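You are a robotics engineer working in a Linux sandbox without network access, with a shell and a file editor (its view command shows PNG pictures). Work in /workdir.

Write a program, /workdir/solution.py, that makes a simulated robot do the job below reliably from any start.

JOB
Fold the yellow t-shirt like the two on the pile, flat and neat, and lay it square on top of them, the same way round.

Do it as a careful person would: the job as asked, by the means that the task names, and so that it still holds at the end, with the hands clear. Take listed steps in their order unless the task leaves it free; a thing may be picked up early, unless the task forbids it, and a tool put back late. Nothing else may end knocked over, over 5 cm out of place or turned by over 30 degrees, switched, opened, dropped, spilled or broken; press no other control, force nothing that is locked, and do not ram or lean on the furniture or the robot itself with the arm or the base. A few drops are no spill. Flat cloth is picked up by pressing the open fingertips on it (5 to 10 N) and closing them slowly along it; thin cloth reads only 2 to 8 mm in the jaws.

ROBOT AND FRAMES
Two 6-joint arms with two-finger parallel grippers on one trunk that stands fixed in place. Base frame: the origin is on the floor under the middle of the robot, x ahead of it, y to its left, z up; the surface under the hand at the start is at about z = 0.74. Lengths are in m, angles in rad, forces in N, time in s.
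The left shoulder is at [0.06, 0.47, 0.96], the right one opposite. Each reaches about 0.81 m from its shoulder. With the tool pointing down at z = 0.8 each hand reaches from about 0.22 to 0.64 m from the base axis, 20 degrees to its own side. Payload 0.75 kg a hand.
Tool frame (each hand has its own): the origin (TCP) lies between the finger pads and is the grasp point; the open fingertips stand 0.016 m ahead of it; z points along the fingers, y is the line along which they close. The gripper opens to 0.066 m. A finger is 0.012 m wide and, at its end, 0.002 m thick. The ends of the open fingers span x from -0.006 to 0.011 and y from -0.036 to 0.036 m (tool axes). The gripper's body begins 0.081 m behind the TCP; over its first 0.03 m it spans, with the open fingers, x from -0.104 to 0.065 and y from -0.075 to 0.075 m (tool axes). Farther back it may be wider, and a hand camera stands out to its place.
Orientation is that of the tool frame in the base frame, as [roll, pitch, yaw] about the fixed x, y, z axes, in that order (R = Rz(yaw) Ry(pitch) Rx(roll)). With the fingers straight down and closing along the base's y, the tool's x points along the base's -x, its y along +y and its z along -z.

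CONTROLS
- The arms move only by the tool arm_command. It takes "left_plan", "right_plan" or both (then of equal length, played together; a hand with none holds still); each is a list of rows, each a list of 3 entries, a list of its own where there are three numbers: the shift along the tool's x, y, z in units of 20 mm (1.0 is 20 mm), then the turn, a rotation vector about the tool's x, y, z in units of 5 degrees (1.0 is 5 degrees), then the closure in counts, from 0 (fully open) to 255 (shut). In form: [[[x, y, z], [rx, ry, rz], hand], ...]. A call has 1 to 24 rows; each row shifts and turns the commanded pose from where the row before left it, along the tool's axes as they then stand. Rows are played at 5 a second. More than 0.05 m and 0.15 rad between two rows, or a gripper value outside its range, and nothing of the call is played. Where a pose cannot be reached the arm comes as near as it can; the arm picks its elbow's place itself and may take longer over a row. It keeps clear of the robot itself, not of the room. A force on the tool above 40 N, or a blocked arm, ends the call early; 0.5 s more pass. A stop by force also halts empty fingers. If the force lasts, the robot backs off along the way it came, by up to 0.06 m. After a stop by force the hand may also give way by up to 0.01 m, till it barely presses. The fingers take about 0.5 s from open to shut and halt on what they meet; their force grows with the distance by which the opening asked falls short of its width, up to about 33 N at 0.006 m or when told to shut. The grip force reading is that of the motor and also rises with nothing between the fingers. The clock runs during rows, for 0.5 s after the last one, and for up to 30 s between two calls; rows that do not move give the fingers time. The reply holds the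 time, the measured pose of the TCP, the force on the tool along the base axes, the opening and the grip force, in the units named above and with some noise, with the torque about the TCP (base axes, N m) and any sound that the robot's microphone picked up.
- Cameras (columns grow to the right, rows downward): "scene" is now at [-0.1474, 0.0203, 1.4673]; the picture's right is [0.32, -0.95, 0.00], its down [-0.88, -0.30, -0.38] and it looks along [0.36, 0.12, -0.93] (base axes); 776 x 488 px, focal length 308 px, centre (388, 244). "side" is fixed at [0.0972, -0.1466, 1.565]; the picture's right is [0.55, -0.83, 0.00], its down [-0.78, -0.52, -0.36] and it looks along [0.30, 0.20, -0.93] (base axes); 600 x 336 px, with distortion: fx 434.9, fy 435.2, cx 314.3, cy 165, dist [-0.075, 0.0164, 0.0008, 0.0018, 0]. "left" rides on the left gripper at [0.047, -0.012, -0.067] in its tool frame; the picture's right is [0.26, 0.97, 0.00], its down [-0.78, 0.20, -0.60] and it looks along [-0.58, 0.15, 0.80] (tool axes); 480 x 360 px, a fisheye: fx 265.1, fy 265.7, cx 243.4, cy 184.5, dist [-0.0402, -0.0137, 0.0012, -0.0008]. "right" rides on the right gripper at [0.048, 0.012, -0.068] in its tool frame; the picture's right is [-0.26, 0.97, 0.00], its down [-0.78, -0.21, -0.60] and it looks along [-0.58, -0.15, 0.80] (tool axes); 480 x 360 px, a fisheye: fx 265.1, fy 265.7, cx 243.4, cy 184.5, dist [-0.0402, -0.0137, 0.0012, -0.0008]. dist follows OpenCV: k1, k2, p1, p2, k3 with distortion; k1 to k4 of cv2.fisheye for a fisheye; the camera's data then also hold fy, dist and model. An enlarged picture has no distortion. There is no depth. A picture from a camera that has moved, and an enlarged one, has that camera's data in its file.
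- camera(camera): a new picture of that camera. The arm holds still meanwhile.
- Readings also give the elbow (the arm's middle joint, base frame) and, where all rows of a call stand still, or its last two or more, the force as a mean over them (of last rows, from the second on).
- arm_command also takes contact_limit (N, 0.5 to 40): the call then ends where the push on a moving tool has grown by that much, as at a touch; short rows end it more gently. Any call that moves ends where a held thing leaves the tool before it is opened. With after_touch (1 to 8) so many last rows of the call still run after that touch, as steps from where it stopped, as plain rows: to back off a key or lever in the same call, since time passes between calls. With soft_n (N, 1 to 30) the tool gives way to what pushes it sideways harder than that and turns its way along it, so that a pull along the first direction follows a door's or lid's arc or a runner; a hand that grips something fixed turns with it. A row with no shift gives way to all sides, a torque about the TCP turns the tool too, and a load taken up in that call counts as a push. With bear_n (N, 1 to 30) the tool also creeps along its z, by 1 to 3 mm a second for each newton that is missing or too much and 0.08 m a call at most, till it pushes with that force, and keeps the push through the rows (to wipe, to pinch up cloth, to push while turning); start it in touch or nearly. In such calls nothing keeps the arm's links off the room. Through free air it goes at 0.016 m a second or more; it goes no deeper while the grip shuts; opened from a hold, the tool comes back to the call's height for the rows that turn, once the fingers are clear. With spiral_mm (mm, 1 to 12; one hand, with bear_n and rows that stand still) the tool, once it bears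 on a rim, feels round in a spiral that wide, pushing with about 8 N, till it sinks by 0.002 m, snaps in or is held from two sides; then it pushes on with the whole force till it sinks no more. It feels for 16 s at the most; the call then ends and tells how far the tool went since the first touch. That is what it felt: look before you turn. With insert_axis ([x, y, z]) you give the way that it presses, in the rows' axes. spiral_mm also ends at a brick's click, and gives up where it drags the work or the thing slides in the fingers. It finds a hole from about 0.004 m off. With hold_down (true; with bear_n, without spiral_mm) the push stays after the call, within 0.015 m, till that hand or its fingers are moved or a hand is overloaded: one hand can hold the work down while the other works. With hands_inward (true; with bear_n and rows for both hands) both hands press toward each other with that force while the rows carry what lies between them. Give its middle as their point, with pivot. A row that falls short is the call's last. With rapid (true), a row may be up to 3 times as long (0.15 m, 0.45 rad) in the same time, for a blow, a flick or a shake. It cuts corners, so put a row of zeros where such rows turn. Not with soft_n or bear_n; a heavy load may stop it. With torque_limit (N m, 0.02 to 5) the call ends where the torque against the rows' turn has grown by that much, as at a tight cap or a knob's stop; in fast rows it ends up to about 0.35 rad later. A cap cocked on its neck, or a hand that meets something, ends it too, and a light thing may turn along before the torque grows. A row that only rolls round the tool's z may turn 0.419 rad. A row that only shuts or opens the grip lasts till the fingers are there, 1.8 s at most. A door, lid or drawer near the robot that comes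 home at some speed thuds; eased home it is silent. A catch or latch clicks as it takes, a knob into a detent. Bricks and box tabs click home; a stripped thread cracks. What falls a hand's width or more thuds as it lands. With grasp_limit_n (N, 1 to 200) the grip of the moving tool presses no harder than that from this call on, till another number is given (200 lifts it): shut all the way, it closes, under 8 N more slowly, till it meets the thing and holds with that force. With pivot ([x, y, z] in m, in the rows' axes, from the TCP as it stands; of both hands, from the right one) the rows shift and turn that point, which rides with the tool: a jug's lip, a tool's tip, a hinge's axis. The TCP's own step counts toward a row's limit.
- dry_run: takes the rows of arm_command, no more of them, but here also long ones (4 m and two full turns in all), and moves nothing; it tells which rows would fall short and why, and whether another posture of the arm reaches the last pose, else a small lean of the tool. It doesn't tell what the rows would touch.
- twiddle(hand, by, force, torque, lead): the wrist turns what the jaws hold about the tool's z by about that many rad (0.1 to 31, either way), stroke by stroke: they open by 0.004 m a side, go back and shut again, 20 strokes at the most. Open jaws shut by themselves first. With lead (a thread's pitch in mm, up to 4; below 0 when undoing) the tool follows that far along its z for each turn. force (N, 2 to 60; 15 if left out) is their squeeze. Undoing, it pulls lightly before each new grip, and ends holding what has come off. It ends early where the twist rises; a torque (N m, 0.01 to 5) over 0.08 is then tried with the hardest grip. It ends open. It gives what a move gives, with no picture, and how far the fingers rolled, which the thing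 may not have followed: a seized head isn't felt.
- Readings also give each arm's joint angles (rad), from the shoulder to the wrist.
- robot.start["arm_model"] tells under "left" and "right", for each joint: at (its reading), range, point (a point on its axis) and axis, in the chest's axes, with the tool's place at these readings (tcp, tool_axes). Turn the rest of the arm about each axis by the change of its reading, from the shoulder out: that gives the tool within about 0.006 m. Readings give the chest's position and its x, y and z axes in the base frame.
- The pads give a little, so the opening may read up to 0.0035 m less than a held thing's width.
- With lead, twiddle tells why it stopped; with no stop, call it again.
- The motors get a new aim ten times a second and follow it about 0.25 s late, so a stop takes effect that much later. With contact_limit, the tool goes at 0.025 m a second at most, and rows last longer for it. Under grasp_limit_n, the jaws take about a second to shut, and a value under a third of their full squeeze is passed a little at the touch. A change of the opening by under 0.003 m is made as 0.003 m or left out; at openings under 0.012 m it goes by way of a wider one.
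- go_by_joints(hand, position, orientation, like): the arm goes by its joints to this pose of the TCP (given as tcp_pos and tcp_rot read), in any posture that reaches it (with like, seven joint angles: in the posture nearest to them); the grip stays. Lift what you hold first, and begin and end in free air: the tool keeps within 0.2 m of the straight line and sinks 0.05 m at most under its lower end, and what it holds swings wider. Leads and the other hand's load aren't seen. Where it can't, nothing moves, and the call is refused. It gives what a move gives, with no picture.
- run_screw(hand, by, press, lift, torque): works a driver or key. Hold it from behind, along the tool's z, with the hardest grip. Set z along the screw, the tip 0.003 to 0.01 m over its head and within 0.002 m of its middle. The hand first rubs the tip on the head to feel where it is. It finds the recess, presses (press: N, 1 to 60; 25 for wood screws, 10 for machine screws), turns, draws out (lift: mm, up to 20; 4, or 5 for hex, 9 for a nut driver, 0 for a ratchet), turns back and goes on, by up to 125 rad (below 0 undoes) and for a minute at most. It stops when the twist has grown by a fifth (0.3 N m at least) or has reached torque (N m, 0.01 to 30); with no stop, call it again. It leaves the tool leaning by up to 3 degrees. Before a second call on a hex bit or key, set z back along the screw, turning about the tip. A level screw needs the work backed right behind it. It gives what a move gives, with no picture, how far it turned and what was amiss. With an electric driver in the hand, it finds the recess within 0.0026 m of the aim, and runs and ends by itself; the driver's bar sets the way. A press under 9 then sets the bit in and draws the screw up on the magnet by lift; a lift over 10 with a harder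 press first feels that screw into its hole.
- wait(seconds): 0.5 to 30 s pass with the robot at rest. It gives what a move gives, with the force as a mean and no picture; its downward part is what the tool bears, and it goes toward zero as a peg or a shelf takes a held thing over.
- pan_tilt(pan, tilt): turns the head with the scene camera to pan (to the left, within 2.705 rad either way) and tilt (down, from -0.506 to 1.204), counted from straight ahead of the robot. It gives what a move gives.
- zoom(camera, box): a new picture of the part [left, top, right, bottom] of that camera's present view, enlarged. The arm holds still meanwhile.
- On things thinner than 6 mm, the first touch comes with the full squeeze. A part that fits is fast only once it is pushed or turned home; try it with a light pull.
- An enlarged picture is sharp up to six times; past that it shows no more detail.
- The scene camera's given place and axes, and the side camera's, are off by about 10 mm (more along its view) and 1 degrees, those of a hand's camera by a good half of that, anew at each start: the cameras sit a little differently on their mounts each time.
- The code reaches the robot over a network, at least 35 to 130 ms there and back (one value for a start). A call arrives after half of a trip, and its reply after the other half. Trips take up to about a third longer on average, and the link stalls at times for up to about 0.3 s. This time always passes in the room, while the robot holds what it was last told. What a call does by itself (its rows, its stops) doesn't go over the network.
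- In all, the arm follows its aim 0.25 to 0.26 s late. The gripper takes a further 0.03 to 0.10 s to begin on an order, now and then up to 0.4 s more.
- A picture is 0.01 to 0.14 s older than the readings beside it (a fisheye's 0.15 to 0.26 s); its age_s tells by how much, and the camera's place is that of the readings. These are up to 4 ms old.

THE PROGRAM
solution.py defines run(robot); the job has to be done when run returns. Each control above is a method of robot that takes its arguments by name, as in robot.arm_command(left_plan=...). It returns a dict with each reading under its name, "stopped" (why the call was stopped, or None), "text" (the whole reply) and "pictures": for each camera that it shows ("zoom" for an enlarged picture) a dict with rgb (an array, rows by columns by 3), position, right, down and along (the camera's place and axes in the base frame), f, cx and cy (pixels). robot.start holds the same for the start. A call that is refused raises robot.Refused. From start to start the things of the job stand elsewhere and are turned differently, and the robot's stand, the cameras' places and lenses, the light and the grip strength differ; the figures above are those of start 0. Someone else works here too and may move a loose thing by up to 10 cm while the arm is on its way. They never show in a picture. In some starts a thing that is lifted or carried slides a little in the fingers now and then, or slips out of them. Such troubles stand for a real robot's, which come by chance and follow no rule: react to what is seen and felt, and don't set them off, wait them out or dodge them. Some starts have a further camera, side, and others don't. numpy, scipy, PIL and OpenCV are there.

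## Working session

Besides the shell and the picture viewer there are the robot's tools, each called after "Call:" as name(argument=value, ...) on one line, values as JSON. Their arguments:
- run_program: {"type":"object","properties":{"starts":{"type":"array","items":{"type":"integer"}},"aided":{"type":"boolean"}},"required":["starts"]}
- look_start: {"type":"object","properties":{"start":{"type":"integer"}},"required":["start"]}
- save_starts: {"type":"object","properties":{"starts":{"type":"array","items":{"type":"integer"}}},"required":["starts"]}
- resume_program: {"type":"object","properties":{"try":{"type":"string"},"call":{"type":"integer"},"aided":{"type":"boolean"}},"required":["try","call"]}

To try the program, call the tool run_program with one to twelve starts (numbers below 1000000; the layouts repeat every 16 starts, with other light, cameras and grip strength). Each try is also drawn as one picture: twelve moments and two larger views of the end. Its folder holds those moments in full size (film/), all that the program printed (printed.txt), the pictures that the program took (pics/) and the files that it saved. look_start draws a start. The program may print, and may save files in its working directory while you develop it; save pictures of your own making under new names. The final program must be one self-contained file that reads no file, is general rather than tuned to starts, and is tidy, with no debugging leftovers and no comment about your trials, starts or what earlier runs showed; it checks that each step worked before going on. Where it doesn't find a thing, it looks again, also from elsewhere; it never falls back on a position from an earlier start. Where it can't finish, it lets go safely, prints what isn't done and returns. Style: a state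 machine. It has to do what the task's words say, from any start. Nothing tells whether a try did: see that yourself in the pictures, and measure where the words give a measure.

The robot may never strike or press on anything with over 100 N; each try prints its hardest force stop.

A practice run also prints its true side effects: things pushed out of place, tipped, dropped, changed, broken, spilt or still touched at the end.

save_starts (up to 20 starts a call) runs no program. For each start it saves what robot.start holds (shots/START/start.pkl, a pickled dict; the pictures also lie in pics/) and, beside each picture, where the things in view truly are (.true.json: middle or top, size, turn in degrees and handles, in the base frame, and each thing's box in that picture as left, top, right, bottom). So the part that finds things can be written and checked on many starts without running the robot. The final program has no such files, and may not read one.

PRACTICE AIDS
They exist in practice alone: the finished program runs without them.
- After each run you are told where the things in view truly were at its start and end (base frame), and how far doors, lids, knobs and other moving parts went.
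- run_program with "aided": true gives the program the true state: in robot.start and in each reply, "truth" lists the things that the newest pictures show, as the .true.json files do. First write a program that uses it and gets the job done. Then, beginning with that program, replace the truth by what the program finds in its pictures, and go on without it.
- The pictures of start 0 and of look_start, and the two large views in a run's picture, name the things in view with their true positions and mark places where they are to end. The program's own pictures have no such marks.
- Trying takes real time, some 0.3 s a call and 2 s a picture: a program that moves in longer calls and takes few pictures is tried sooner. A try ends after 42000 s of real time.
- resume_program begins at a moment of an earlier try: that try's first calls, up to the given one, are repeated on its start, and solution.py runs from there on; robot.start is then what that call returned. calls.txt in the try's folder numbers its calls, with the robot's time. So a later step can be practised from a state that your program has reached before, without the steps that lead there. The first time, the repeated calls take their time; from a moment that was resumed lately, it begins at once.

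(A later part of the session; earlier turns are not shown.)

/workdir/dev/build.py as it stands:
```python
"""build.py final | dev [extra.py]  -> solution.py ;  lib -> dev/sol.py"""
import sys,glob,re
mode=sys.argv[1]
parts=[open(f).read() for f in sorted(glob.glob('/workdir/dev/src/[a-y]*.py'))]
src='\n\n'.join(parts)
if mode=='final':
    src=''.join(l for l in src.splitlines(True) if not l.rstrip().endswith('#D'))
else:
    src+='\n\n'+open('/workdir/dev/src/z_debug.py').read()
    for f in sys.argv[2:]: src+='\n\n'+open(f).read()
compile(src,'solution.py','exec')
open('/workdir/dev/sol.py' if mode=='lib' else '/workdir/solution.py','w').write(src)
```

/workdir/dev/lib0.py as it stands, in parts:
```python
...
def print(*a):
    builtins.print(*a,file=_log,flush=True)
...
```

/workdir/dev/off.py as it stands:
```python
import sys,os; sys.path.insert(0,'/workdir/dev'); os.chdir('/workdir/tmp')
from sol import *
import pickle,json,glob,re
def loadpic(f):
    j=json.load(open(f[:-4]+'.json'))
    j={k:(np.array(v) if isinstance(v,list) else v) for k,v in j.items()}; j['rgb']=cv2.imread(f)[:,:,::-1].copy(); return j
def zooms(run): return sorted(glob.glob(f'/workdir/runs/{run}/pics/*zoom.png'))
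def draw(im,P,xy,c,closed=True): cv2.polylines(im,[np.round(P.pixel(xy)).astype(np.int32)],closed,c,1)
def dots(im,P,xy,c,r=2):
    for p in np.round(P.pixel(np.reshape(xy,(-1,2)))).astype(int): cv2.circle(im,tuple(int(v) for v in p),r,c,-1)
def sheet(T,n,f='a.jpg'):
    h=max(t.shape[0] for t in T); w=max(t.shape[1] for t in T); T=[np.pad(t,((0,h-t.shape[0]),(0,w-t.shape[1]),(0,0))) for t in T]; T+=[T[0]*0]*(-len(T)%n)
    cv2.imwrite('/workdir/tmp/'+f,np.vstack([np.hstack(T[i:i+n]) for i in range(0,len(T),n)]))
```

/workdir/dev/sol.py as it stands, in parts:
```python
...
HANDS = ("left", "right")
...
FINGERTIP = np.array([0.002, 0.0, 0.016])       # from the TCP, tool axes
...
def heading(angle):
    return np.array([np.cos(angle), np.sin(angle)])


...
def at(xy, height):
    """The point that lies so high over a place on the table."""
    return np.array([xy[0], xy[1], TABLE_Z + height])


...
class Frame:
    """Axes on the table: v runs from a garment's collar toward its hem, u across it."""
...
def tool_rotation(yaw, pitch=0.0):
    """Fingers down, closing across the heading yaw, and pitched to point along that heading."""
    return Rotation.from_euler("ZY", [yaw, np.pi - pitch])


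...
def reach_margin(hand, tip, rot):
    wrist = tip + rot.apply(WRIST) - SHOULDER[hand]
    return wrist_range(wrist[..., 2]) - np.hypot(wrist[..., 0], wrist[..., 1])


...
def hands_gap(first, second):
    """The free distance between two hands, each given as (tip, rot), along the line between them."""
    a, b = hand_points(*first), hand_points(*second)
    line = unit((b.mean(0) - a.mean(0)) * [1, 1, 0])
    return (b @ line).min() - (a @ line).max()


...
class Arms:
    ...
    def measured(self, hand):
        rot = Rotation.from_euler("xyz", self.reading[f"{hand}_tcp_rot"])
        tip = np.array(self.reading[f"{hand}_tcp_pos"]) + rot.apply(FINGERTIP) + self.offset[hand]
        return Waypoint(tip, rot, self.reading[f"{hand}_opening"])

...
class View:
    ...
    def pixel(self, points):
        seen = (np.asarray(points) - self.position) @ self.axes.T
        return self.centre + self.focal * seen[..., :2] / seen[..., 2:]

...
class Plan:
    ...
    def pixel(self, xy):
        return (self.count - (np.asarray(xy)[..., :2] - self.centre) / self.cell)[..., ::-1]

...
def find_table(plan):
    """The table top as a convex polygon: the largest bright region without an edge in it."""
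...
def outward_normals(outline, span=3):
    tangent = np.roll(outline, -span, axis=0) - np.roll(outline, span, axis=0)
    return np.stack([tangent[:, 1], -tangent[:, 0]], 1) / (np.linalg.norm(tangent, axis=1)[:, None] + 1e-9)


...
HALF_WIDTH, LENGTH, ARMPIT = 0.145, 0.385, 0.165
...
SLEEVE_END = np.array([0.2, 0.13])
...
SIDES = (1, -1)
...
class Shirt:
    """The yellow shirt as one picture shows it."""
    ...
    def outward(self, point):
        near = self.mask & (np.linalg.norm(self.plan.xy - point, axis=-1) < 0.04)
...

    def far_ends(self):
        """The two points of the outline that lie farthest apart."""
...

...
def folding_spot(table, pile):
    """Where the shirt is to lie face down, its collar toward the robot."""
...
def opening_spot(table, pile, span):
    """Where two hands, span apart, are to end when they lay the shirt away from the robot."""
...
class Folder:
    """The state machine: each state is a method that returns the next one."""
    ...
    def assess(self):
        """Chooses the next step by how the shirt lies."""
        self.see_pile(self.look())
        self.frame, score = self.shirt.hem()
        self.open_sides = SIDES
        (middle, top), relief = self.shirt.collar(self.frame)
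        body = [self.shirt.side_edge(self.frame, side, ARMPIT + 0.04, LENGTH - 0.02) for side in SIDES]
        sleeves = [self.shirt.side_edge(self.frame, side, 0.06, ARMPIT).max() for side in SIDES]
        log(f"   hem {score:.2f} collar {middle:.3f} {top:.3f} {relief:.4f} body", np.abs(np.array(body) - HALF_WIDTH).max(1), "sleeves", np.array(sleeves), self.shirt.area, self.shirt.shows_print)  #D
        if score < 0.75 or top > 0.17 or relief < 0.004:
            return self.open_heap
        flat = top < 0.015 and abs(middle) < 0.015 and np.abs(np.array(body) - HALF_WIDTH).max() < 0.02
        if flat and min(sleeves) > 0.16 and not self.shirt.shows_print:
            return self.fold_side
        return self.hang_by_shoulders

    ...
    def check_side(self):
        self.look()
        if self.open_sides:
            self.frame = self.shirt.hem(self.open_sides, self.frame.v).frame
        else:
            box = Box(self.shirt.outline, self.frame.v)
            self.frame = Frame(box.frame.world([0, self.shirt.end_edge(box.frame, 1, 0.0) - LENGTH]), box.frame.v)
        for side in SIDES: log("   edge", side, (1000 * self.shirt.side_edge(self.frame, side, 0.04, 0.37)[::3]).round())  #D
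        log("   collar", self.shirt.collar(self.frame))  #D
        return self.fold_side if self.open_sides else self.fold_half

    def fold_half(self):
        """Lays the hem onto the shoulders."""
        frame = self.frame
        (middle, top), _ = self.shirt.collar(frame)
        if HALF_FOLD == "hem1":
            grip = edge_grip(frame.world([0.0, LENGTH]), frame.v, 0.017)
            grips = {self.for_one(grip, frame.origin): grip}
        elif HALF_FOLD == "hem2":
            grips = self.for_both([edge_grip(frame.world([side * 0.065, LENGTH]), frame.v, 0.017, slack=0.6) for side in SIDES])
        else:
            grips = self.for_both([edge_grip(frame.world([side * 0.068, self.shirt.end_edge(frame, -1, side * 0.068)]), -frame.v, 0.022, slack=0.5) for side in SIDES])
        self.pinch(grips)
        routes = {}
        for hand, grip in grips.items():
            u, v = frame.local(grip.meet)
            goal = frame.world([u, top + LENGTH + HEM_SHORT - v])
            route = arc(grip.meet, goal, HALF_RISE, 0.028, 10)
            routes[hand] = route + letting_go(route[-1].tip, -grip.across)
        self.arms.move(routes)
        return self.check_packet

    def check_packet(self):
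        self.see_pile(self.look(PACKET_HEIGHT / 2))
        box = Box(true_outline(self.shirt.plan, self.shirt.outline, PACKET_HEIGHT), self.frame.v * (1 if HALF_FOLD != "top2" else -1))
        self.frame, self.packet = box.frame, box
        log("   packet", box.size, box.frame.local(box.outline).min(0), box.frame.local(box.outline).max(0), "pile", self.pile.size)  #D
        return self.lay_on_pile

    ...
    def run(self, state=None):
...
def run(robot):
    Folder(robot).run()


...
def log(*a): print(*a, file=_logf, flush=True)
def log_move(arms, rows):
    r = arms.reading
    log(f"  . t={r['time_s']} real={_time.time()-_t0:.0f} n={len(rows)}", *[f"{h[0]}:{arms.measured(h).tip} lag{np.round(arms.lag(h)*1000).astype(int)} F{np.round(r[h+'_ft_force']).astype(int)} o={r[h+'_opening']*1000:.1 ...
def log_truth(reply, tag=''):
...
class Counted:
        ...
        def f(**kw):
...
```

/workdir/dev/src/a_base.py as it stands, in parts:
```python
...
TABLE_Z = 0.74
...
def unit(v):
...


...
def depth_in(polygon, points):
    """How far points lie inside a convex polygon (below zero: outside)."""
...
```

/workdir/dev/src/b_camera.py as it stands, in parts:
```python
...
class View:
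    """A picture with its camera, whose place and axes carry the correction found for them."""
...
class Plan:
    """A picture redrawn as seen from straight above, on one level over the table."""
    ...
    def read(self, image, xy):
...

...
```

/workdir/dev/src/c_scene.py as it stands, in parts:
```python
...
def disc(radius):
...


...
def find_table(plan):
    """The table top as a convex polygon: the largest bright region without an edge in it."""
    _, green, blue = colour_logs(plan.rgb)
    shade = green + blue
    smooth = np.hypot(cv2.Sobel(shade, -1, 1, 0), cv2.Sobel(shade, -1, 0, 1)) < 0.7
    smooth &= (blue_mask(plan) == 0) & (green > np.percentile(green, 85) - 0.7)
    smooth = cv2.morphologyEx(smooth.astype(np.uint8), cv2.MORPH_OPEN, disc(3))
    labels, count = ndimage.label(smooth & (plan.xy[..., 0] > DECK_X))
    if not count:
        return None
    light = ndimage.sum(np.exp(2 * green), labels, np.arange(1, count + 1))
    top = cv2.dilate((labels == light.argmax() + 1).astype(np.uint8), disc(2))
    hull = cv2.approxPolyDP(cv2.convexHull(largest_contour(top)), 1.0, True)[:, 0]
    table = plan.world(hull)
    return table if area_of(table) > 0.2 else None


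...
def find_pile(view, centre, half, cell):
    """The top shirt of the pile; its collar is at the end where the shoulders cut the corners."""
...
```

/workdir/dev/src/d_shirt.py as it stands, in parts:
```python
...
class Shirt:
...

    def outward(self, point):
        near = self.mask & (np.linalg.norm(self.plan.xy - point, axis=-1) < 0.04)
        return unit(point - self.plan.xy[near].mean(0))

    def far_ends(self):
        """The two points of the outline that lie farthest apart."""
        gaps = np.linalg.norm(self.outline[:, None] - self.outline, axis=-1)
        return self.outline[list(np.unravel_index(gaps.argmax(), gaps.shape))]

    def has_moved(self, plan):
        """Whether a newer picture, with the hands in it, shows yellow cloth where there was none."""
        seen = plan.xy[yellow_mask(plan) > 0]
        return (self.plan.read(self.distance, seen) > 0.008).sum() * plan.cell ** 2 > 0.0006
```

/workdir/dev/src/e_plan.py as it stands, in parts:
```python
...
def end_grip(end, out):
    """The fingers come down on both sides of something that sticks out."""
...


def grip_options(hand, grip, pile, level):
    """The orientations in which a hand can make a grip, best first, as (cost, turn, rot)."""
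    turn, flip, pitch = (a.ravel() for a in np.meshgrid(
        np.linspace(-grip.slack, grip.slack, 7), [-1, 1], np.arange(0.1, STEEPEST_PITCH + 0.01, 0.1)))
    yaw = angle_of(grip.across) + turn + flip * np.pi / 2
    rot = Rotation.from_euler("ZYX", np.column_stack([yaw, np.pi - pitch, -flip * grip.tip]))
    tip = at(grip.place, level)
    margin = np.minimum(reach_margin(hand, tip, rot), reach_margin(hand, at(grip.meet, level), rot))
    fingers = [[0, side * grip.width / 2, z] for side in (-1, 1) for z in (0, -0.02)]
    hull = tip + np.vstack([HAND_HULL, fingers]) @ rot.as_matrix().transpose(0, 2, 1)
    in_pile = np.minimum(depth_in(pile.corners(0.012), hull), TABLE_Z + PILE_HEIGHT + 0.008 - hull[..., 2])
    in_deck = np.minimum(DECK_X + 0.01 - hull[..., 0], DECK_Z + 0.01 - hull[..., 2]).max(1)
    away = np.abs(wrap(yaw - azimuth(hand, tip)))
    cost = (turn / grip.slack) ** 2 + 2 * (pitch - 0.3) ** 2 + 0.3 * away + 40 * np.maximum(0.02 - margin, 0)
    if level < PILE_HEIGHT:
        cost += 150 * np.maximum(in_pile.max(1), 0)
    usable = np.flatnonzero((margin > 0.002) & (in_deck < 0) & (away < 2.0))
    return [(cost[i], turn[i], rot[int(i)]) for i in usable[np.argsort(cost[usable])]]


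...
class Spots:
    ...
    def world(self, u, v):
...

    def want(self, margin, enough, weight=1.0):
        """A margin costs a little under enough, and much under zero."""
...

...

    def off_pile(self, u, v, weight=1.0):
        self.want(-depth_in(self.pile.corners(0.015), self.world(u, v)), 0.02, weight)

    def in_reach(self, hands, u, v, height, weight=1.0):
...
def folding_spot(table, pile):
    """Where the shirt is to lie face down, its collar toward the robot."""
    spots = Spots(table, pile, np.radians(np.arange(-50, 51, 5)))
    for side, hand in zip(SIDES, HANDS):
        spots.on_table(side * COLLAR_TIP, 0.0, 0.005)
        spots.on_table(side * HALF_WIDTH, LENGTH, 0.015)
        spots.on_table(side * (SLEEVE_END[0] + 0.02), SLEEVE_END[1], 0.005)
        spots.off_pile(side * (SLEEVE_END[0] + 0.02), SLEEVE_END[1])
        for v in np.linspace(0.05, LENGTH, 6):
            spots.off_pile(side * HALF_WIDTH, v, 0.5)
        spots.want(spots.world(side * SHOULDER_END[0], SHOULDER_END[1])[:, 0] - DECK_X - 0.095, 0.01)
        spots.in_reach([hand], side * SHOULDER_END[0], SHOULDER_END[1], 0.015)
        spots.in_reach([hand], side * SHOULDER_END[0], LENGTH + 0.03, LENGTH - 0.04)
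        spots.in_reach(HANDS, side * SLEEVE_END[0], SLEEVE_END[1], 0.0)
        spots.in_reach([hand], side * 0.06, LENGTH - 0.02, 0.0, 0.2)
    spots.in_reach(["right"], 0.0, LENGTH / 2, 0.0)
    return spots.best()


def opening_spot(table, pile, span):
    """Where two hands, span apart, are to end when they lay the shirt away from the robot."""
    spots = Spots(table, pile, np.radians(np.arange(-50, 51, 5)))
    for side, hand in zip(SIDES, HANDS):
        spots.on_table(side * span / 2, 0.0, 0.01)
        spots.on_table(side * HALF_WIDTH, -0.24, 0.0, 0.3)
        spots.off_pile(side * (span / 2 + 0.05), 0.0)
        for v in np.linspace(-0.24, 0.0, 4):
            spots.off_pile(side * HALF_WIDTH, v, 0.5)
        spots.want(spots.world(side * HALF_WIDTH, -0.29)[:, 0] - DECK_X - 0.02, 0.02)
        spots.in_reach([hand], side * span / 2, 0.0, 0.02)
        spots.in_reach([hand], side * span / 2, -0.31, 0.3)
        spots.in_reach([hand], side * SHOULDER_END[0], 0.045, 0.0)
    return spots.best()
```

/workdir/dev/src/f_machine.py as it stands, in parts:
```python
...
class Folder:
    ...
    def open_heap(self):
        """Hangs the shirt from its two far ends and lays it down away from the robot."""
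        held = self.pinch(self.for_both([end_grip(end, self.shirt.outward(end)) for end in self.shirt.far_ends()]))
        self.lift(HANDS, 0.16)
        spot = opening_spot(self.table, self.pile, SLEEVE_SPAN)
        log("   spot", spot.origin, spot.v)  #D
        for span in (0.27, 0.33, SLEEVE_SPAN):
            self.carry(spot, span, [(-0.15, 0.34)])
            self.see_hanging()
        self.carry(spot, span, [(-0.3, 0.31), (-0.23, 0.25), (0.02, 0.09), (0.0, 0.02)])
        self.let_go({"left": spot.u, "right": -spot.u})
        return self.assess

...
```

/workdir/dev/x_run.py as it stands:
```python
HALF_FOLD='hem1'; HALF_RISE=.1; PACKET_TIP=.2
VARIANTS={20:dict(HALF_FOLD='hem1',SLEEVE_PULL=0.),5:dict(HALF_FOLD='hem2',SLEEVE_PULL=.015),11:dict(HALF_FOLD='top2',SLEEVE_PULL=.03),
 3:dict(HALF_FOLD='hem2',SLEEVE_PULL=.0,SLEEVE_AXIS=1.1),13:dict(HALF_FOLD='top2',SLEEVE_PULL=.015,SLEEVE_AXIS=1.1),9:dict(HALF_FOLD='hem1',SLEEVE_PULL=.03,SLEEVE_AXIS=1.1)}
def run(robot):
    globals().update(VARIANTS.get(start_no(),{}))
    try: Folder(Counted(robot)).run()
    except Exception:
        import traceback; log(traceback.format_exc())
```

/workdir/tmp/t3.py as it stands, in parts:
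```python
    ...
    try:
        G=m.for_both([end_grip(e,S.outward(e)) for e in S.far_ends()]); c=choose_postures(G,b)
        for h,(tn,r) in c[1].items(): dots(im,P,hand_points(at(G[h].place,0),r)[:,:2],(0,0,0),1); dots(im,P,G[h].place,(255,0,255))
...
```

View /workdir/tmp/a.jpg

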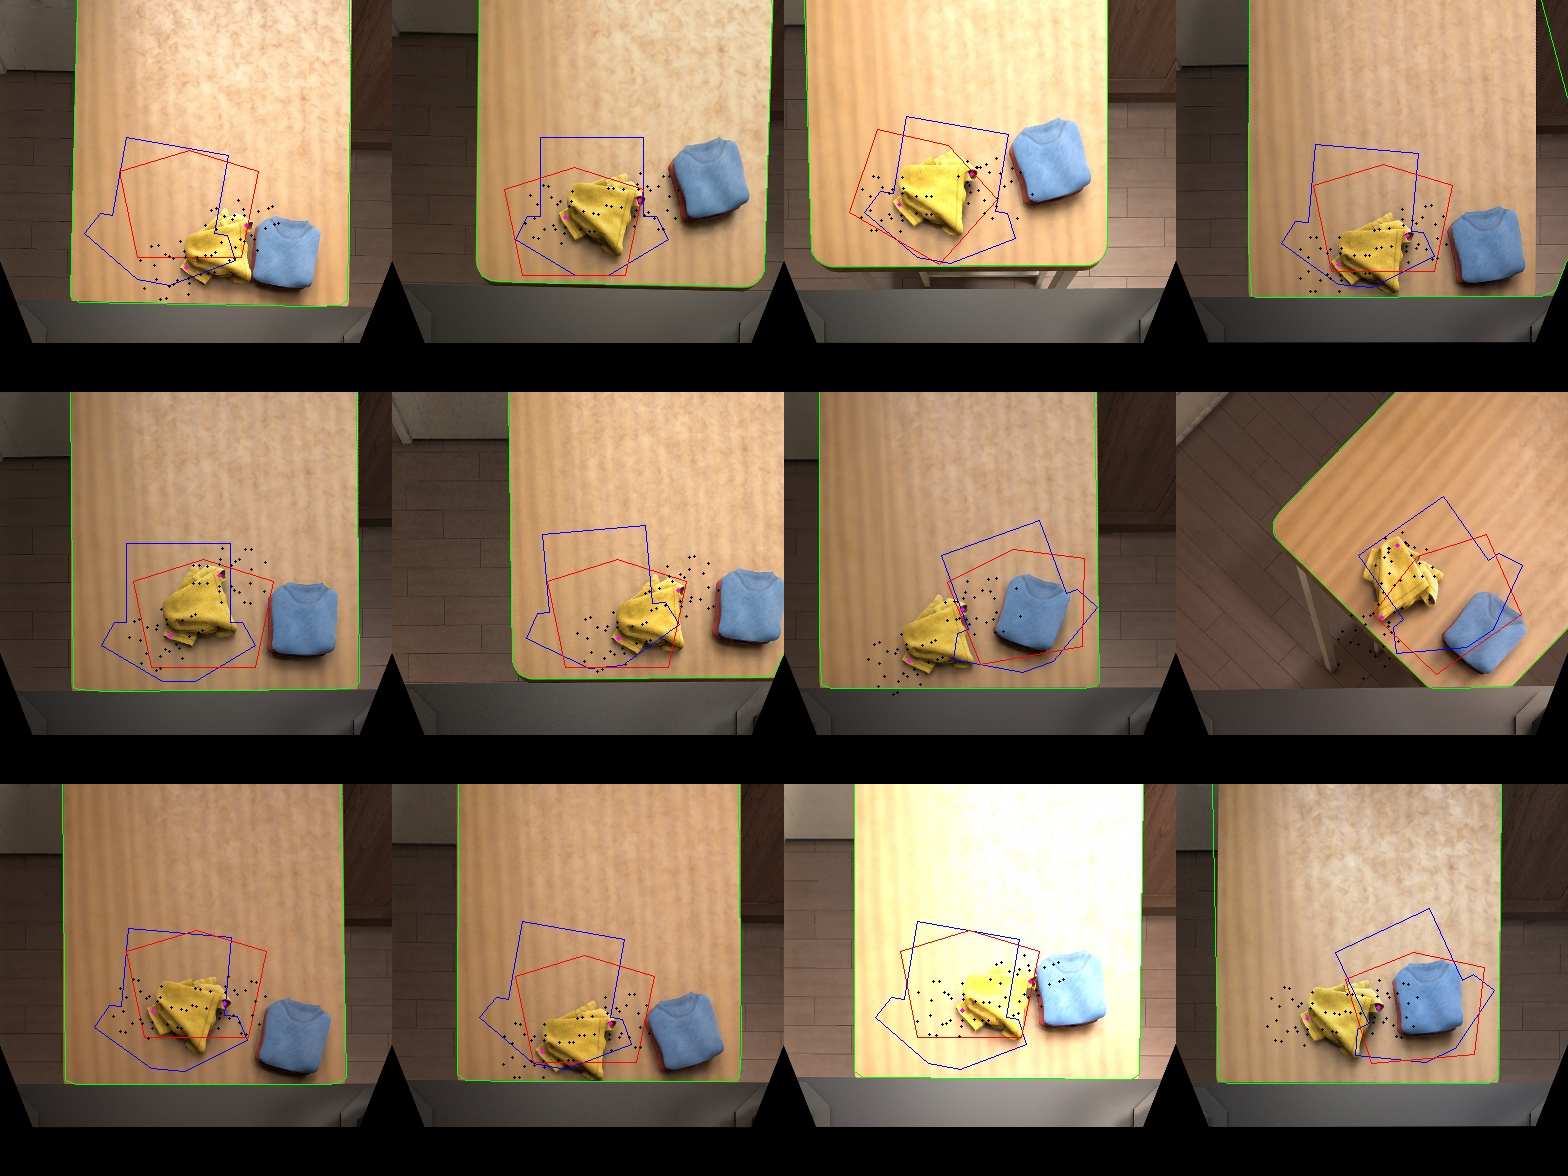

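```bash
cd /workdir; python3 - <<'E'
s=open('dev/src/e_plan.py').read()
s=s.replace('''    def off_pile(self, u, v, weight=1.0):
        self.want(-depth_in(self.pile.corners(0.015), self.world(u, v)), 0.02, weight)
''','''    def off_pile(self, points):
        corners = self.pile.corners(0.015)
        self.want(-np.max([depth_in(corners, self.world(u, v)) for u, v in points], 0), 0.02, 2.0)
''')
s=s.replace('''        spots.off_pile(side * (SLEEVE_END[0] + 0.02), SLEEVE_END[1])
        for v in np.linspace(0.05, LENGTH, 6):
            spots.off_pile(side * HALF_WIDTH, v, 0.5)
''','''        spots.off_pile([(side * (SLEEVE_END[0] + 0.015), SLEEVE_END[1])]
                       + [(side * u, v) for u in (0.05, HALF_WIDTH) for v in np.linspace(0.05, LENGTH, 7)])
''')
s=s.replace('''        spots.off_pile(side * (span / 2 + 0.05), 0.0)
        for v in np.linspace(-0.24, 0.0, 4):
            spots.off_pile(side * HALF_WIDTH, v, 0.5)
''','''        spots.off_pile([(side * (span / 2 + 0.05), 0.0)]
                       + [(side * u, v) for u in (0.05, HALF_WIDTH) for v in np.linspace(-0.26, 0.03, 6)])
''')
s=s.replace("(away < 2.0)","(away < 1.6)")
open('dev/src/e_plan.py','w').write(s)
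s=open('dev/src/c_scene.py').read()
s=s.replace('''    top = cv2.dilate((labels == light.argmax() + 1).astype(np.uint8), disc(2))''','''    top = (labels == light.argmax() + 1) & (green > np.median(green[labels == light.argmax() + 1]) - 0.45)
    top = cv2.dilate(cv2.morphologyEx(top.astype(np.uint8), cv2.MORPH_OPEN, disc(3)), disc(2))''')
open('dev/src/c_scene.py','w').write(s)
E
python3 dev/build.py lib dev/x_run.py; python3 tmp/t3.py | cut -c1-170; cp tmp/a.jpg tmp/b.jpg
cat > tmp/t4.py <<'E'
import sys; sys.path.insert(0,'/workdir/dev')
from off import *
T=[]
for s in [0,1,2,5,7,8,10,14]:
    D=pickle.load(open(f'../runs/005_start{s}/data.pkl','rb')); t=D['truth']
    b=find_pile(View(D['pile']),t[1]['centre'][:2],.2,.00125); cor=np.r_[t[1]['centre'][:2]-b.frame.origin+.003*b.frame.v,0,0,0,0]
    v=View(D['heap'],cor); P=Plan(v,t[0]['centre'][:2],.16,.0008); S=Shirt(P); im=P.rgb[:,:,::-1].copy()
    c=np.array(t[0]['own_corners']); dots(im,P,c[2:,:2],(0,0,255),3)
    for e in S.far_ends():
        g=end_grip(e,S.outward(e)); dots(im,P,[g.place+g.across*.022,g.place-g.across*.022],(255,0,0),3); dots(im,P,e,(0,255,0),2)
    T.append(im)
sheet(T,4)
E
python3 tmp/t4.py; python3 - <<'E'
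import cv2,numpy as np
a=cv2.imread('/workdir/tmp/a.jpg');b=cv2.imread('/workdir/tmp/b.jpg'); b=cv2.resize(b,(1000,750),interpolation=cv2.INTER_AREA); cv2.imwrite('/workdir/tmp/a.jpg',np.vstack([a,np.pad(b,((0,0),(0,600),(0,0)))]))
E
```

```text
0 [0.26 0.11] -10.0 [0.52 0.03] 0.0 0.9 0.02 0.8 [(np.float64(-0.0), array([1.72, 0.3 , 3.14])), (np.float64(-0.6), array([-1.81,  0.1 ,  3.14]))] 0.4063624966598885
1 [ 0.28 -0.01] 0.0 [0.52 0.04] 0.0 0.7 0.02 0.53 [(np.float64(-0.0), array([ 1.37,  0.3 , -3.14])), (np.float64(-0.0), array([-1.68,  0.3 ,  3.14]))] 0.4277321678934012
2 [0.32 0.13] -10.0 [0.59 0.12] -30.0 0.7 0.01 1.56 [(np.float64(-0.0), array([ 1.54,  0.3 , -3.14])), (np.float64(-0.6), array([-2.12,  0.7 , -3.14]))] 0.424496943919471
3 [0.25 0.04] -5.0 [ 0.54 -0.03] 0.0 0.9 0.04 0.43 [(np.float64(-0.0), array([ 1.57,  0.3 , -3.14])), (np.float64(-0.0), array([-1.45,  0.3 , -3.14]))] 0.4004114494120470
5 [0.24 0.05] 0.0 [ 0.52 -0.02] 0.0 1.0 0.02 0.82 [(np.float64(-0.0), array([1.98, 0.3 , 3.14])), (np.float64(-0.6), array([-1.6 ,  0.4 , -3.14]))] 0.43823493653184936
7 [ 0.28 -0.05] 5.0 [ 0.52 -0.08] 0.0 0.6 0.02 0.52 [(np.float64(-0.0), array([1.8 , 0.3 , 3.14])), (np.float64(-0.0), array([-1.21,  0.3 , -3.14]))] 0.4400241152077376
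8 [0.29 0.21] -25.0 [0.54 0.17] -45.0 0.7 0.02 0.63 [(np.float64(-0.0), array([1.92, 0.3 , 3.14])), (np.float64(-0.3), array([-1.45,  0.6 , -3.14]))] 0.40805860127085614
10 [ 0.38 -0.23] 25.0 [ 0.64 -0.03] 10.0 0.7 0.02 1.42 [(np.float64(-0.3), array([2.63, 0.7 , 3.14])), (np.float64(0.6), array([-2.84,  0.7 , -3.14]))] 0.4402767418865809
11 [0.24 0.06] 0.0 [0.6 0. ] 0.0 0.5 0.02 0.48 [(np.float64(-0.0), array([ 1.32,  0.3 , -3.14])), (np.float64(-0.0), array([-1.77,  0.3 , -3.14]))] 0.39163844832273625
13 [0.26 0.1 ] -10.0 [0.52 0.02] 0.0 0.6 0.02 0.42 [(np.float64(-0.0), array([ 1.55,  0.3 , -3.14])), (np.float64(-0.0), array([-1.46,  0.3 , -3.14]))] 0.3980475258356774
14 [0.26 0.1 ] -10.0 [0.57 0.05] 0.0 1.0 0.02 2.2 [(np.float64(-0.0), array([ 1.51,  0.4 , -3.14])), (np.float64(-0.0), array([-1.25,  0.1 ,  3.14]))] 0.45162152219867746
15 [0.28 0.2 ] -20.0 [0.54 0.15] -40.0 0.7 0.02 0.47 [(np.float64(-0.0), array([ 1.42,  0.3 , -3.14])), (np.float64(-0.0), array([-1.7 ,  0.3 , -3.14]))] 0.42469620861165
```

View /workdir/tmp/a.jpg

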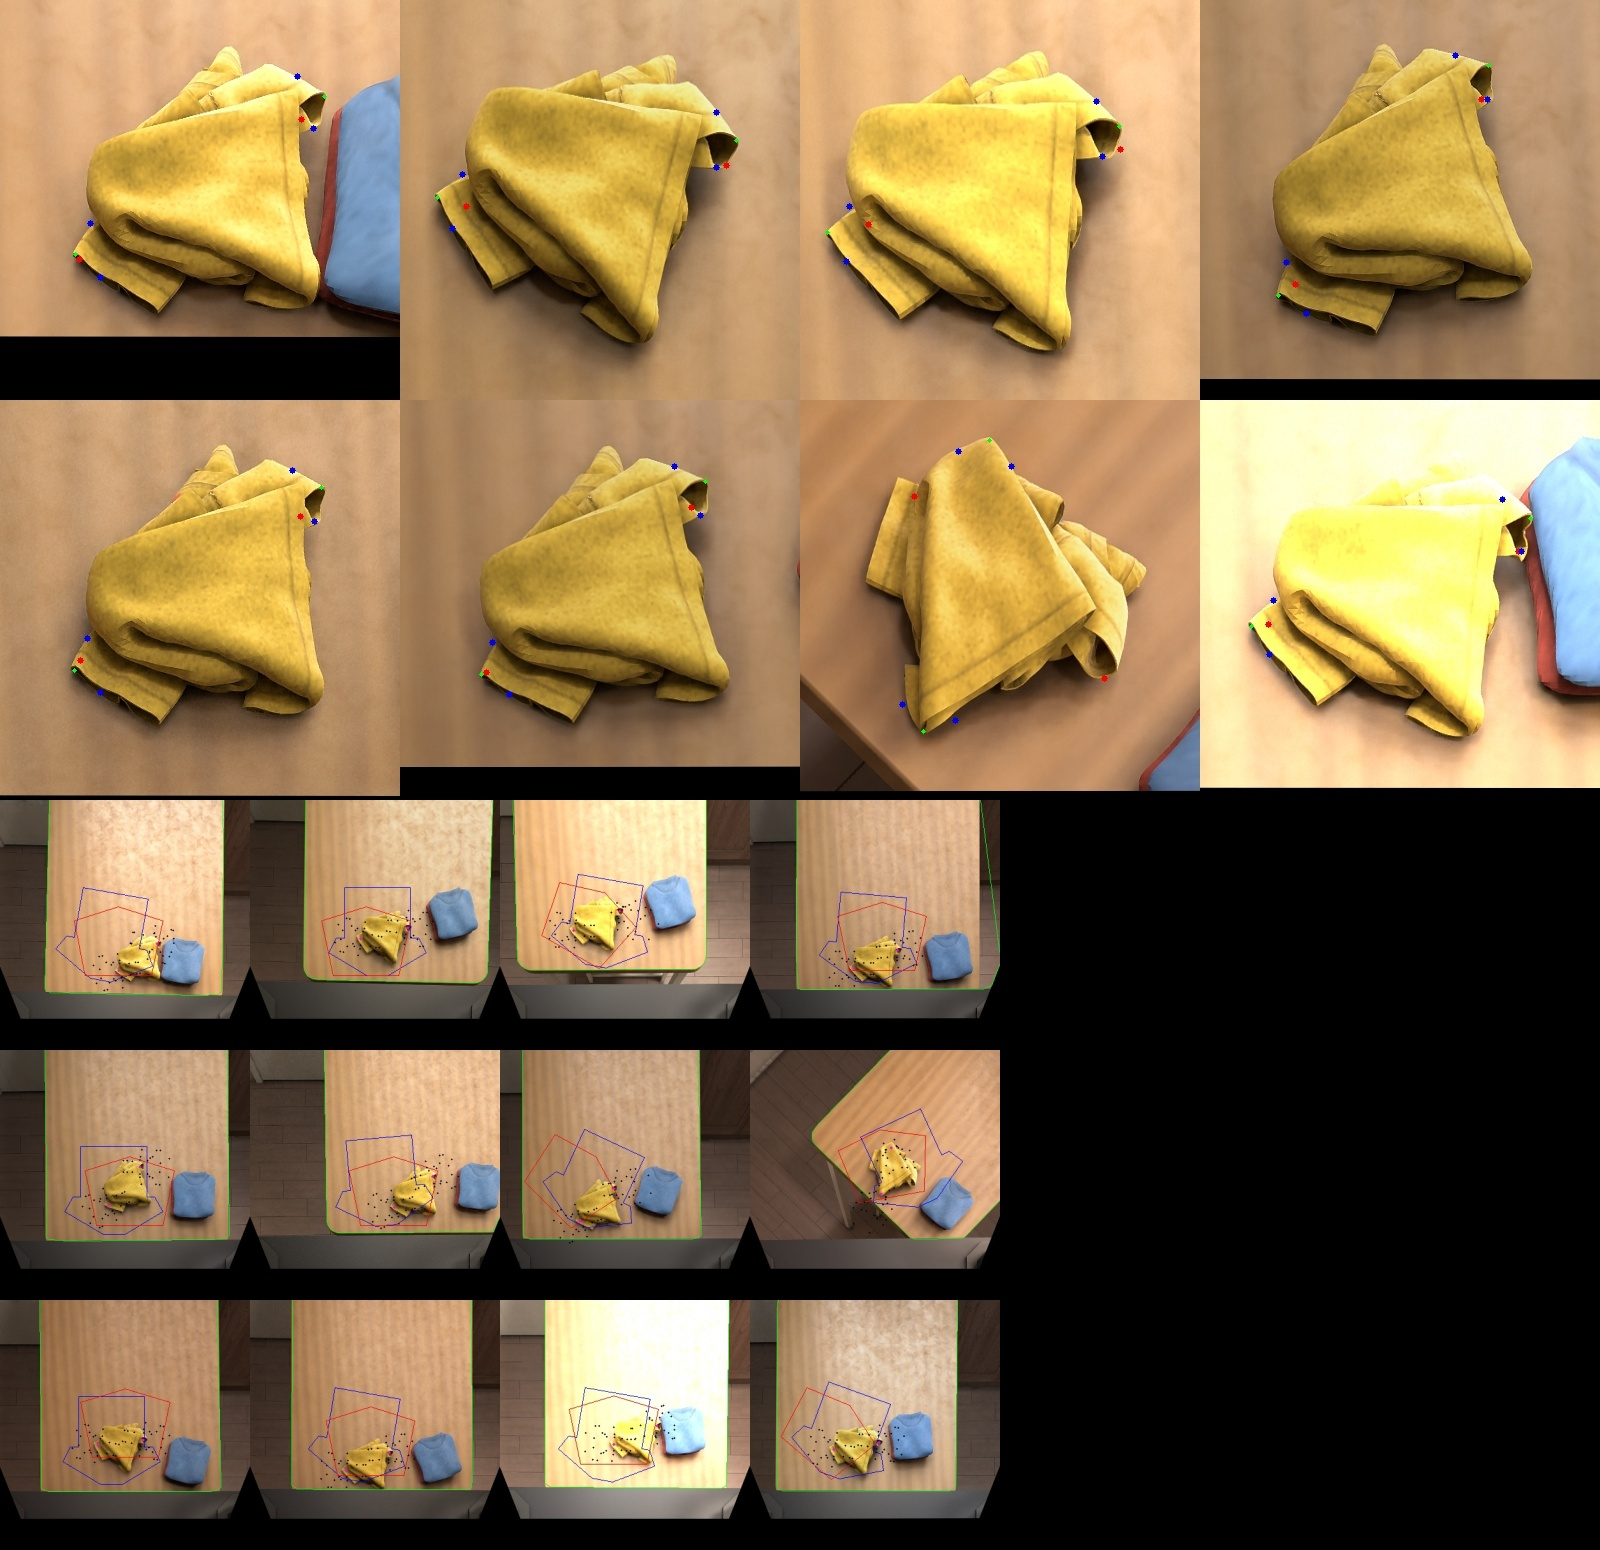

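```bash
cd /workdir; python3 - <<'E'
s=open('dev/src/d_shirt.py').read()
a=s.index('    def outward'); b=s.index('    def has_moved')
s=s[:a]+'''    def far_ends(self):
        """The two points of a heap that lie farthest apart, each with the way in which it sticks out.

        On the side away from the camera the outline is that of raised cloth, which truly lies nearer.
        """
        camera = self.plan.view.position
        slant = (self.outline - camera[:2]) / (camera[2] - TABLE_Z)
        facing = (outward_normals(self.outline, 8) * slant).sum(1) / np.linalg.norm(slant, axis=1)
        points = self.outline - slant * (0.028 * np.maximum(facing, 0) ** 1.5)[:, None]
        gaps = np.linalg.norm(points[:, None] - points, axis=-1)
        cloth = self.plan.xy[self.mask]
        ends = []
        for index in np.unravel_index(gaps.argmax(), gaps.shape):
            near = cloth[np.linalg.norm(cloth - self.outline[index], axis=1) < 0.04]
            ends.append((points[index], unit(self.outline[index] - near.mean(0))))
        return ends

'''+s[b:]
open('dev/src/d_shirt.py','w').write(s)
s=open('dev/src/f_machine.py').read()
s=s.replace("[end_grip(end, self.shirt.outward(end)) for end in self.shirt.far_ends()]","[end_grip(*end) for end in self.shirt.far_ends()]")
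open('dev/src/f_machine.py','w').write(s)
E
sed -i 's/for e in S.far_ends():/for e,o in S.far_ends():/; s/end_grip(e,S.outward(e))/end_grip(e,o)/; s/for s in \[0,1,2,5,7,8,10,14\]/for s in [0,1,2,3,5,7,8,10,11,13,14,15]/; s/,.16,.0008/,.15,.001/; s/sheet(T,4)/sheet(T,6)/' tmp/t4.py; sed -i 's/end_grip(e,S.outward(e)) for e/end_grip(*e) for e/' tmp/t3.py; python3 dev/build.py lib dev/x_run.py; python3 tmp/t4.py
```

```text
(no output)
```

View /workdir/tmp/a.jpg

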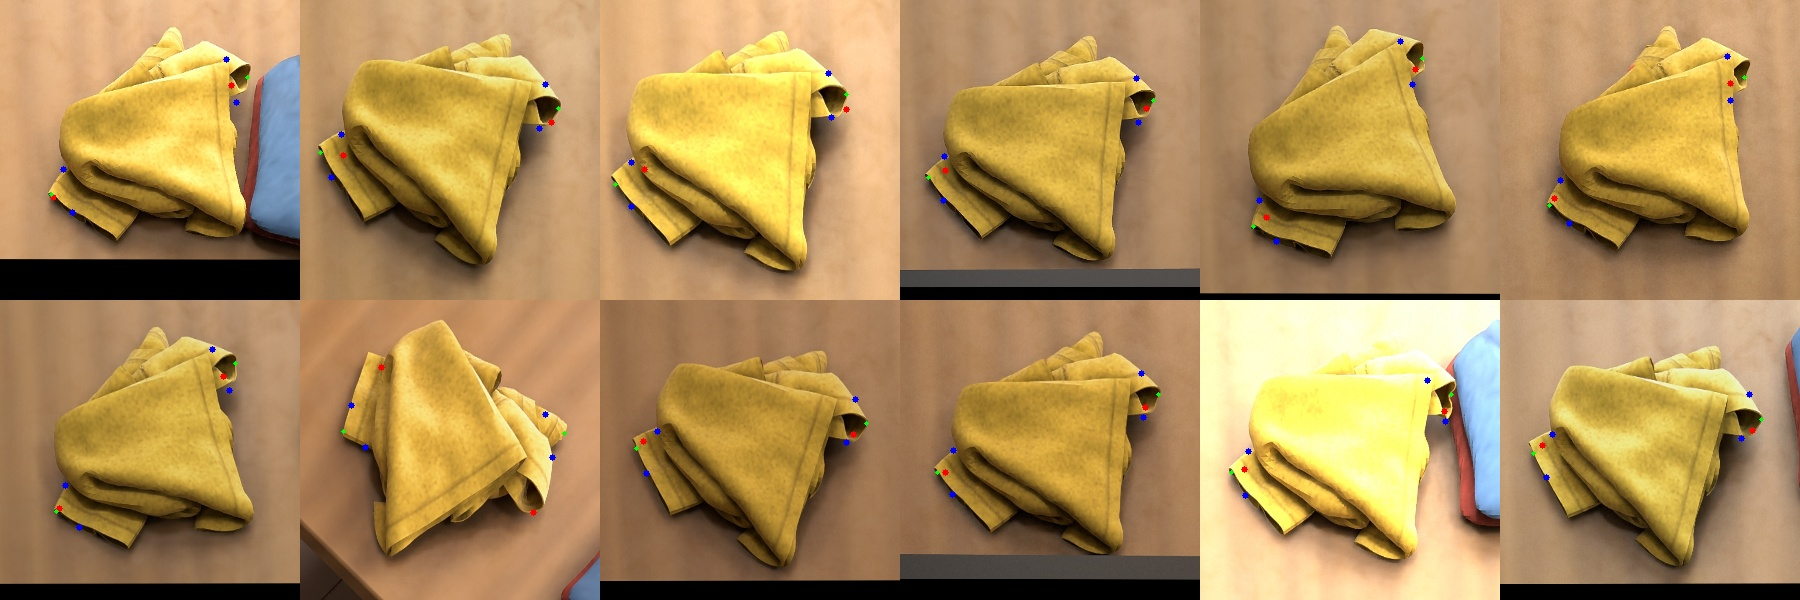

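```bash
cd /workdir; cat > dev/mock.py <<'E'
"""kinematic mock: checks row limits, reach and python errors; the shirt is a polygon set by state"""
import sys; sys.path.insert(0,'/workdir/dev')
from off import *
import sol
HALF=np.array([(.025,.009),(.046,0),(.056,.013),(.215,.1),(.18,.165),(.145,.165),(.145,.385)]); FOLD=np.array([(.025,.009),(.046,0),(.056,.013),(.086,.03),(.086,.385)])
def shape(a,b): return np.vstack([a,b[::-1]*[-1,1]])
UPS=np.array([(.025,.009),(.046,0),(.056,.013),(.13,.035),(.215,.04),(.19,.11),(.145,.11),(.145,.31)])
CAM=dict(position=np.array([-.119,0,1.493]),right=np.array([0,-1.,0]),down=np.array([-.7513,0,-.66]),along=np.array([.66,0,-.7513]),f=308.,cx=388.,cy=244.)
class Mock:
    Refused=Exception
    def __init__(s,n):
        D=pickle.load(open(f'../runs/005_start{n}/data.pkl','rb')); v=View(D['wide']); s.table=find_table(Plan(v,[.5,0],.65,.004,0)); s.pile=find_pile(v,[.5,0],.65,.003).outline
        s.poly=Shirt(Plan(v,[.45,0],.5,.002)).outline; s.h=.004; s.print=None; s.t=0
        s.p={h:np.array([.33,y,1.02]) for h,y in zip(HANDS,(.11,-.15))}; s.R={h:tool_rotation(0) for h in HANDS}; s.o={h:.066 for h in HANDS}; s.start=s.reply(); s.worst=1; s.gap=1
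    def reply(s,**k):
        r=dict(stopped=None,text='',time_s=round(s.t,1),**k)
        for h in HANDS: r.update({h+'_tcp_pos':s.p[h].copy(),h+'_tcp_rot':s.R[h].as_euler('xyz'),h+'_opening':max(s.o[h],.003),h+'_ft_force':[0,0,0]})
        return r
    def pan_tilt(s,**k): return s.reply()
    def wait(s,seconds): return s.reply()
    def arm_command(s,**k):
        plans={h:k[h+'_plan'] for h in HANDS if h+'_plan' in k}; n=len(list(plans.values())[0]); assert n<=24 and all(len(p)==n for p in plans.values()); s.t+=.2*n+.6; m=3 if k.get('rapid') else 1
        for i in range(n):
            for h,p in plans.items():
                d,w,g=p[i]; assert np.linalg.norm(d)*.02<=.05*m and np.linalg.norm(w)*np.radians(5)<=.15*m and 0<=g<=255,(d,w,g)
                s.p[h]=s.p[h]+s.R[h].apply(d)*.02; s.R[h]=s.R[h]*Rotation.from_rotvec(np.array(w)*np.radians(5)); s.o[h]=.066*(1-g/255)
                s.worst=min(s.worst,reach_margin(h,s.tip(h),s.R[h]))
            s.gap=min(s.gap,hands_gap(*[(s.tip(h),s.R[h]) for h in HANDS]))
        return s.reply()
    def tip(s,h): return s.p[h]+s.R[h].apply(FINGERTIP)
    def render(s,c):
        c=dict(c,rgb=np.full((488,776,3),(70,50,45),np.uint8)); v=View(c)
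        def fill(P,col): cv2.fillPoly(c['rgb'],[np.round(v.pixel(P)*16).astype(np.int32)],col,cv2.LINE_AA,4)
        fill([at(p,0) for p in s.table],(200,155,110)); fill([at(p,.03) for p in s.pile],(90,125,175)); fill([at(p,s.h) for p in s.poly],(215,180,55))
        if s.print is not None: fill([at(s.print+.02*heading(a),s.h) for a in range(6)],(50,60,130))
        for h in HANDS:
            if s.o[h]<.001 and s.state=='survey': fill(s.tip(h)+s.R[h].apply([[0,0,0],[0,.04,-.07],[0,-.04,-.07]]),(40,40,40))
        return c
    def camera(s,camera): return s.reply(pictures={'scene':s.render(CAM)})
    def zoom(s,camera,box):
        k=min(776/(box[2]-box[0]),488/(box[3]-box[1])); return s.reply(pictures={'zoom':s.render(dict(CAM,f=308*k,cx=388+(388-(box[0]+box[2])/2)*k,cy=244+(244-(box[1]+box[3])/2)*k))})
def play(n):
    r=Mock(n); r.state=None; seq=[]
    def ck(m,state):
        prev,new=r.state,state.__name__; r.state=m.state_name=new; seq.append(new); log('STATE',new,r.t)
        if new=='recover': return
        if prev=='open_heap':
            o=opening_spot(m.table,m.pile,.39); f=Frame(o.world([0,.06]),-o.v); r.poly=f.world(shape(UPS,UPS)); r.print=f.world([0,.08])
        if prev=='hang_by_shoulders': r.f=folding_spot(m.table,m.pile); r.poly=r.f.world(shape(HALF,HALF)); r.print=None
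        if prev=='fold_side': r.poly=r.f.world(shape(*[HALF if sd in m.open_sides else FOLD for sd in SIDES]))
        if prev=='fold_half':
            P=np.vstack([FOLD[:-1],[(.086,.195)]]); r.poly=r.f.world(shape(P,P)*([1,1] if getattr(sol,'HALF_FOLD','')!='top2' else [1,-1])+[0,.39*(getattr(sol,'HALF_FOLD','')=='top2')]); r.h=.01
        if prev=='lay_on_pile': r.poly=r.pile; r.h=.05
    sol.checkpoint=ck; c=Counted(r); Folder(c).run(); print(n,f't={r.t:.0f} reach {r.worst:.4f} gap {r.gap:.3f}',' '.join(seq))
if __name__=='__main__':
    sol.keep=lambda *a,**k:None
    for a in sys.argv[1:]:
        if '=' in a: setattr(sol,*a.split('='))
        else: open('log.txt','a').write(f'=== {a}\n'); play(int(a))
E
rm -f tmp/log.txt; python3 dev/mock.py 5 HALF_FOLD=hem2 3 HALF_FOLD=top2 11 13 HALF_FOLD=hem1 0 1 2 7 8 14 15 2>&1 | tail -20; grep -E "===|FAILED" tmp/log.txt; sed -n '1,75p' tmp/log.txt | grep -v "^  \. " | cut -c1-200
```

```text
5 t=72 reach 0.0001 gap 0.036 survey assess open_heap assess hang_by_shoulders assess fold_side check_side fold_side check_side fold_half recover assess open_heap
3 t=101 reach 0.0005 gap 0.018 survey assess open_heap assess hang_by_shoulders assess fold_side check_side fold_side check_side fold_half check_packet lay_on_pile check_pile
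11 t=101 reach 0.0003 gap 0.011 survey assess open_heap assess hang_by_shoulders assess fold_side check_side fold_side check_side fold_half check_packet lay_on_pile check_pile
13 t=103 reach 0.0000 gap 0.013 survey assess open_heap assess hang_by_shoulders assess fold_side check_side fold_side check_side fold_half check_packet lay_on_pile check_pile
0 t=88 reach 0.0004 gap 0.011 survey assess open_heap assess hang_by_shoulders assess fold_side check_side fold_side check_side fold_half recover assess open_heap
1 t=67 reach 0.0004 gap 0.021 survey assess open_heap assess hang_by_shoulders recover assess hang_by_shoulders recover assess hang_by_shoulders
2 t=31 reach 0.0003 gap 0.075 survey assess open_heap assess hang_by_shoulders recover assess hang_by_shoulders recover assess hang_by_shoulders
7 t=69 reach 0.0007 gap 0.015 survey assess open_heap assess hang_by_shoulders recover assess hang_by_shoulders recover assess hang_by_shoulders
8 t=52 reach 0.0007 gap 0.016 survey assess open_heap recover assess open_heap recover assess open_heap
14 t=89 reach 0.0001 gap 0.012 survey assess open_heap assess hang_by_shoulders assess fold_side check_side fold_side check_side fold_half recover assess open_heap
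15 t=93 reach 0.0000 gap 0.012 survey assess open_heap assess hang_by_shoulders assess fold_side check_side fold_side check_side fold_half recover assess open_heap
=== 5
   FAILED the shirt lies out of reach
   FAILED the shirt lies out of reach
=== 3
=== 11
=== 13
=== 0
   FAILED the shirt lies out of reach
=== 1
   FAILED the yellow shirt is not in view
   FAILED the yellow shirt is not in view
   FAILED the yellow shirt is not in view
=== 2
   FAILED the shirt lies out of reach
   FAILED the shirt lies out of reach
   FAILED the shirt lies out of reach
=== 7
   FAILED the yellow shirt is not in view
   FAILED the yellow shirt is not in view
   FAILED the yellow shirt is not in view
=== 8
   FAILED the yellow shirt is not in view
   FAILED the yellow shirt is not in view
   FAILED the yellow shirt is not in view
=== 14
   FAILED the shirt lies out of reach
=== 15
   FAILED the shirt lies out of reach
=== 5
STATE survey 0
   camera 4 [ 0.001 -0.    -0.002 -0.     0.001  0.001] {'left': array([-0.   ,  0.001]), 'right': array([ 0.   , -0.001])} 0.0002803146557912768
STATE assess 6.6000000000000005
   hem 0.44 collar 0.006 0.218 0.1865 body [0.078 0.122] sleeves [-1. -1.] 0.030520313437239228 False
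STATE open_heap 9.4
   pinch {'left': Grip(place=array([0.365, 0.065]), across=array([-0.747, -0.665]), width=0.044, meet=array([0.365, 0.065]), slack=0.9, tip=0.0), 'right': Grip(place=array([ 0.523, -0.061]), across=ar
   spot [ 0.52 -0.02] [1. 0.]
STATE assess 25.600000000000005
   hem 1.00 collar 0.000 0.075 0.0115 body [0. 0.] sleeves [0.213 0.214] 0.09265157067140078 True
STATE hang_by_shoulders 28.400000000000006
   pinch {'left': Grip(place=array([0.547, 0.095]), across=array([0.97 , 0.243]), width=0.032, meet=array([0.532, 0.091]), slack=0.6, tip=0.0), 'right': Grip(place=array([ 0.548, -0.135]), across=arra
   spot [0.24 0.05] [1. 0.] 0.2217543649848951
   print True
STATE assess 44.400000000000006
   hem 1.00 collar 0.000 0.001 0.0121 body [0. 0.] sleeves [0.214 0.214] 0.11354843880957205 False
STATE fold_side 47.2
   pinch {'right': Grip(place=array([ 0.374, -0.141]), across=array([ 0.287, -0.958]), width=0.032, meet=array([ 0.37 , -0.125]), slack=0.6, tip=0.0)} {'right': (np.float64(0.0), array([-2.85 ,  0.3  
STATE check_side 55.800000000000004
   edge 1 [113. 168. 213. 199. 183. 144. 144. 144. 144. 144. 144. 144.]
   edge -1 [86. 86. 86. 86. 86. 86. 86. 86. 86. 86. 86. 86.]
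   collar (array([-0.024,  0.014]), np.float64(0.2387197013858094))
STATE fold_side 59.2
   pinch {'left': Grip(place=array([0.375, 0.24 ]), across=array([0.287, 0.958]), width=0.032, meet=array([0.37 , 0.225]), slack=0.6, tip=0.0)} {'left': (np.float64(0.0), array([2.85 , 0.3  , 3.142]))
STATE check_side 67.60000000000001
   edge 1 [86. 86. 86. 86. 86. 86. 86. 86. 86. 86. 86. 86.]
   edge -1 [86. 86. 86. 86. 86. 86. 86. 86. 86. 86. 86. 86.]
   collar (array([-0.024,  0.014]), np.float64(0.23911848218101725))
STATE fold_half 70.60000000000001
   FAILED the shirt lies out of reach
STATE recover 70.60000000000001
STATE assess 70.60000000000001
   hem 0.78 collar -0.024 0.212 0.0000 body [1.145 1.145] sleeves [-1. -1.] 0.06429844276728709 False
STATE open_heap 71.60000000000001
   FAILED the shirt lies out of reach
=== 3
STATE survey 0
   camera 4 [ 0.001 -0.    -0.002 -0.     0.001  0.001] {'left': array([-0.   ,  0.001]), 'right': array([ 0.   , -0.001])} 0.00029775955526137484
STATE assess 6.6000000000000005
   hem 0.40 collar 0.006 0.226 0.1830 body [0.065 0.134] sleeves [-1. -1.] 0.029710937397134235 False
STATE open_heap 9.4
   pinch {'left': Grip(place=array([0.307, 0.094]), across=array([-1.   , -0.029]), width=0.044, meet=array([0.307, 0.094]), slack=0.9, tip=0.0), 'right': Grip(place=array([ 0.387, -0.094]), across=ar
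```

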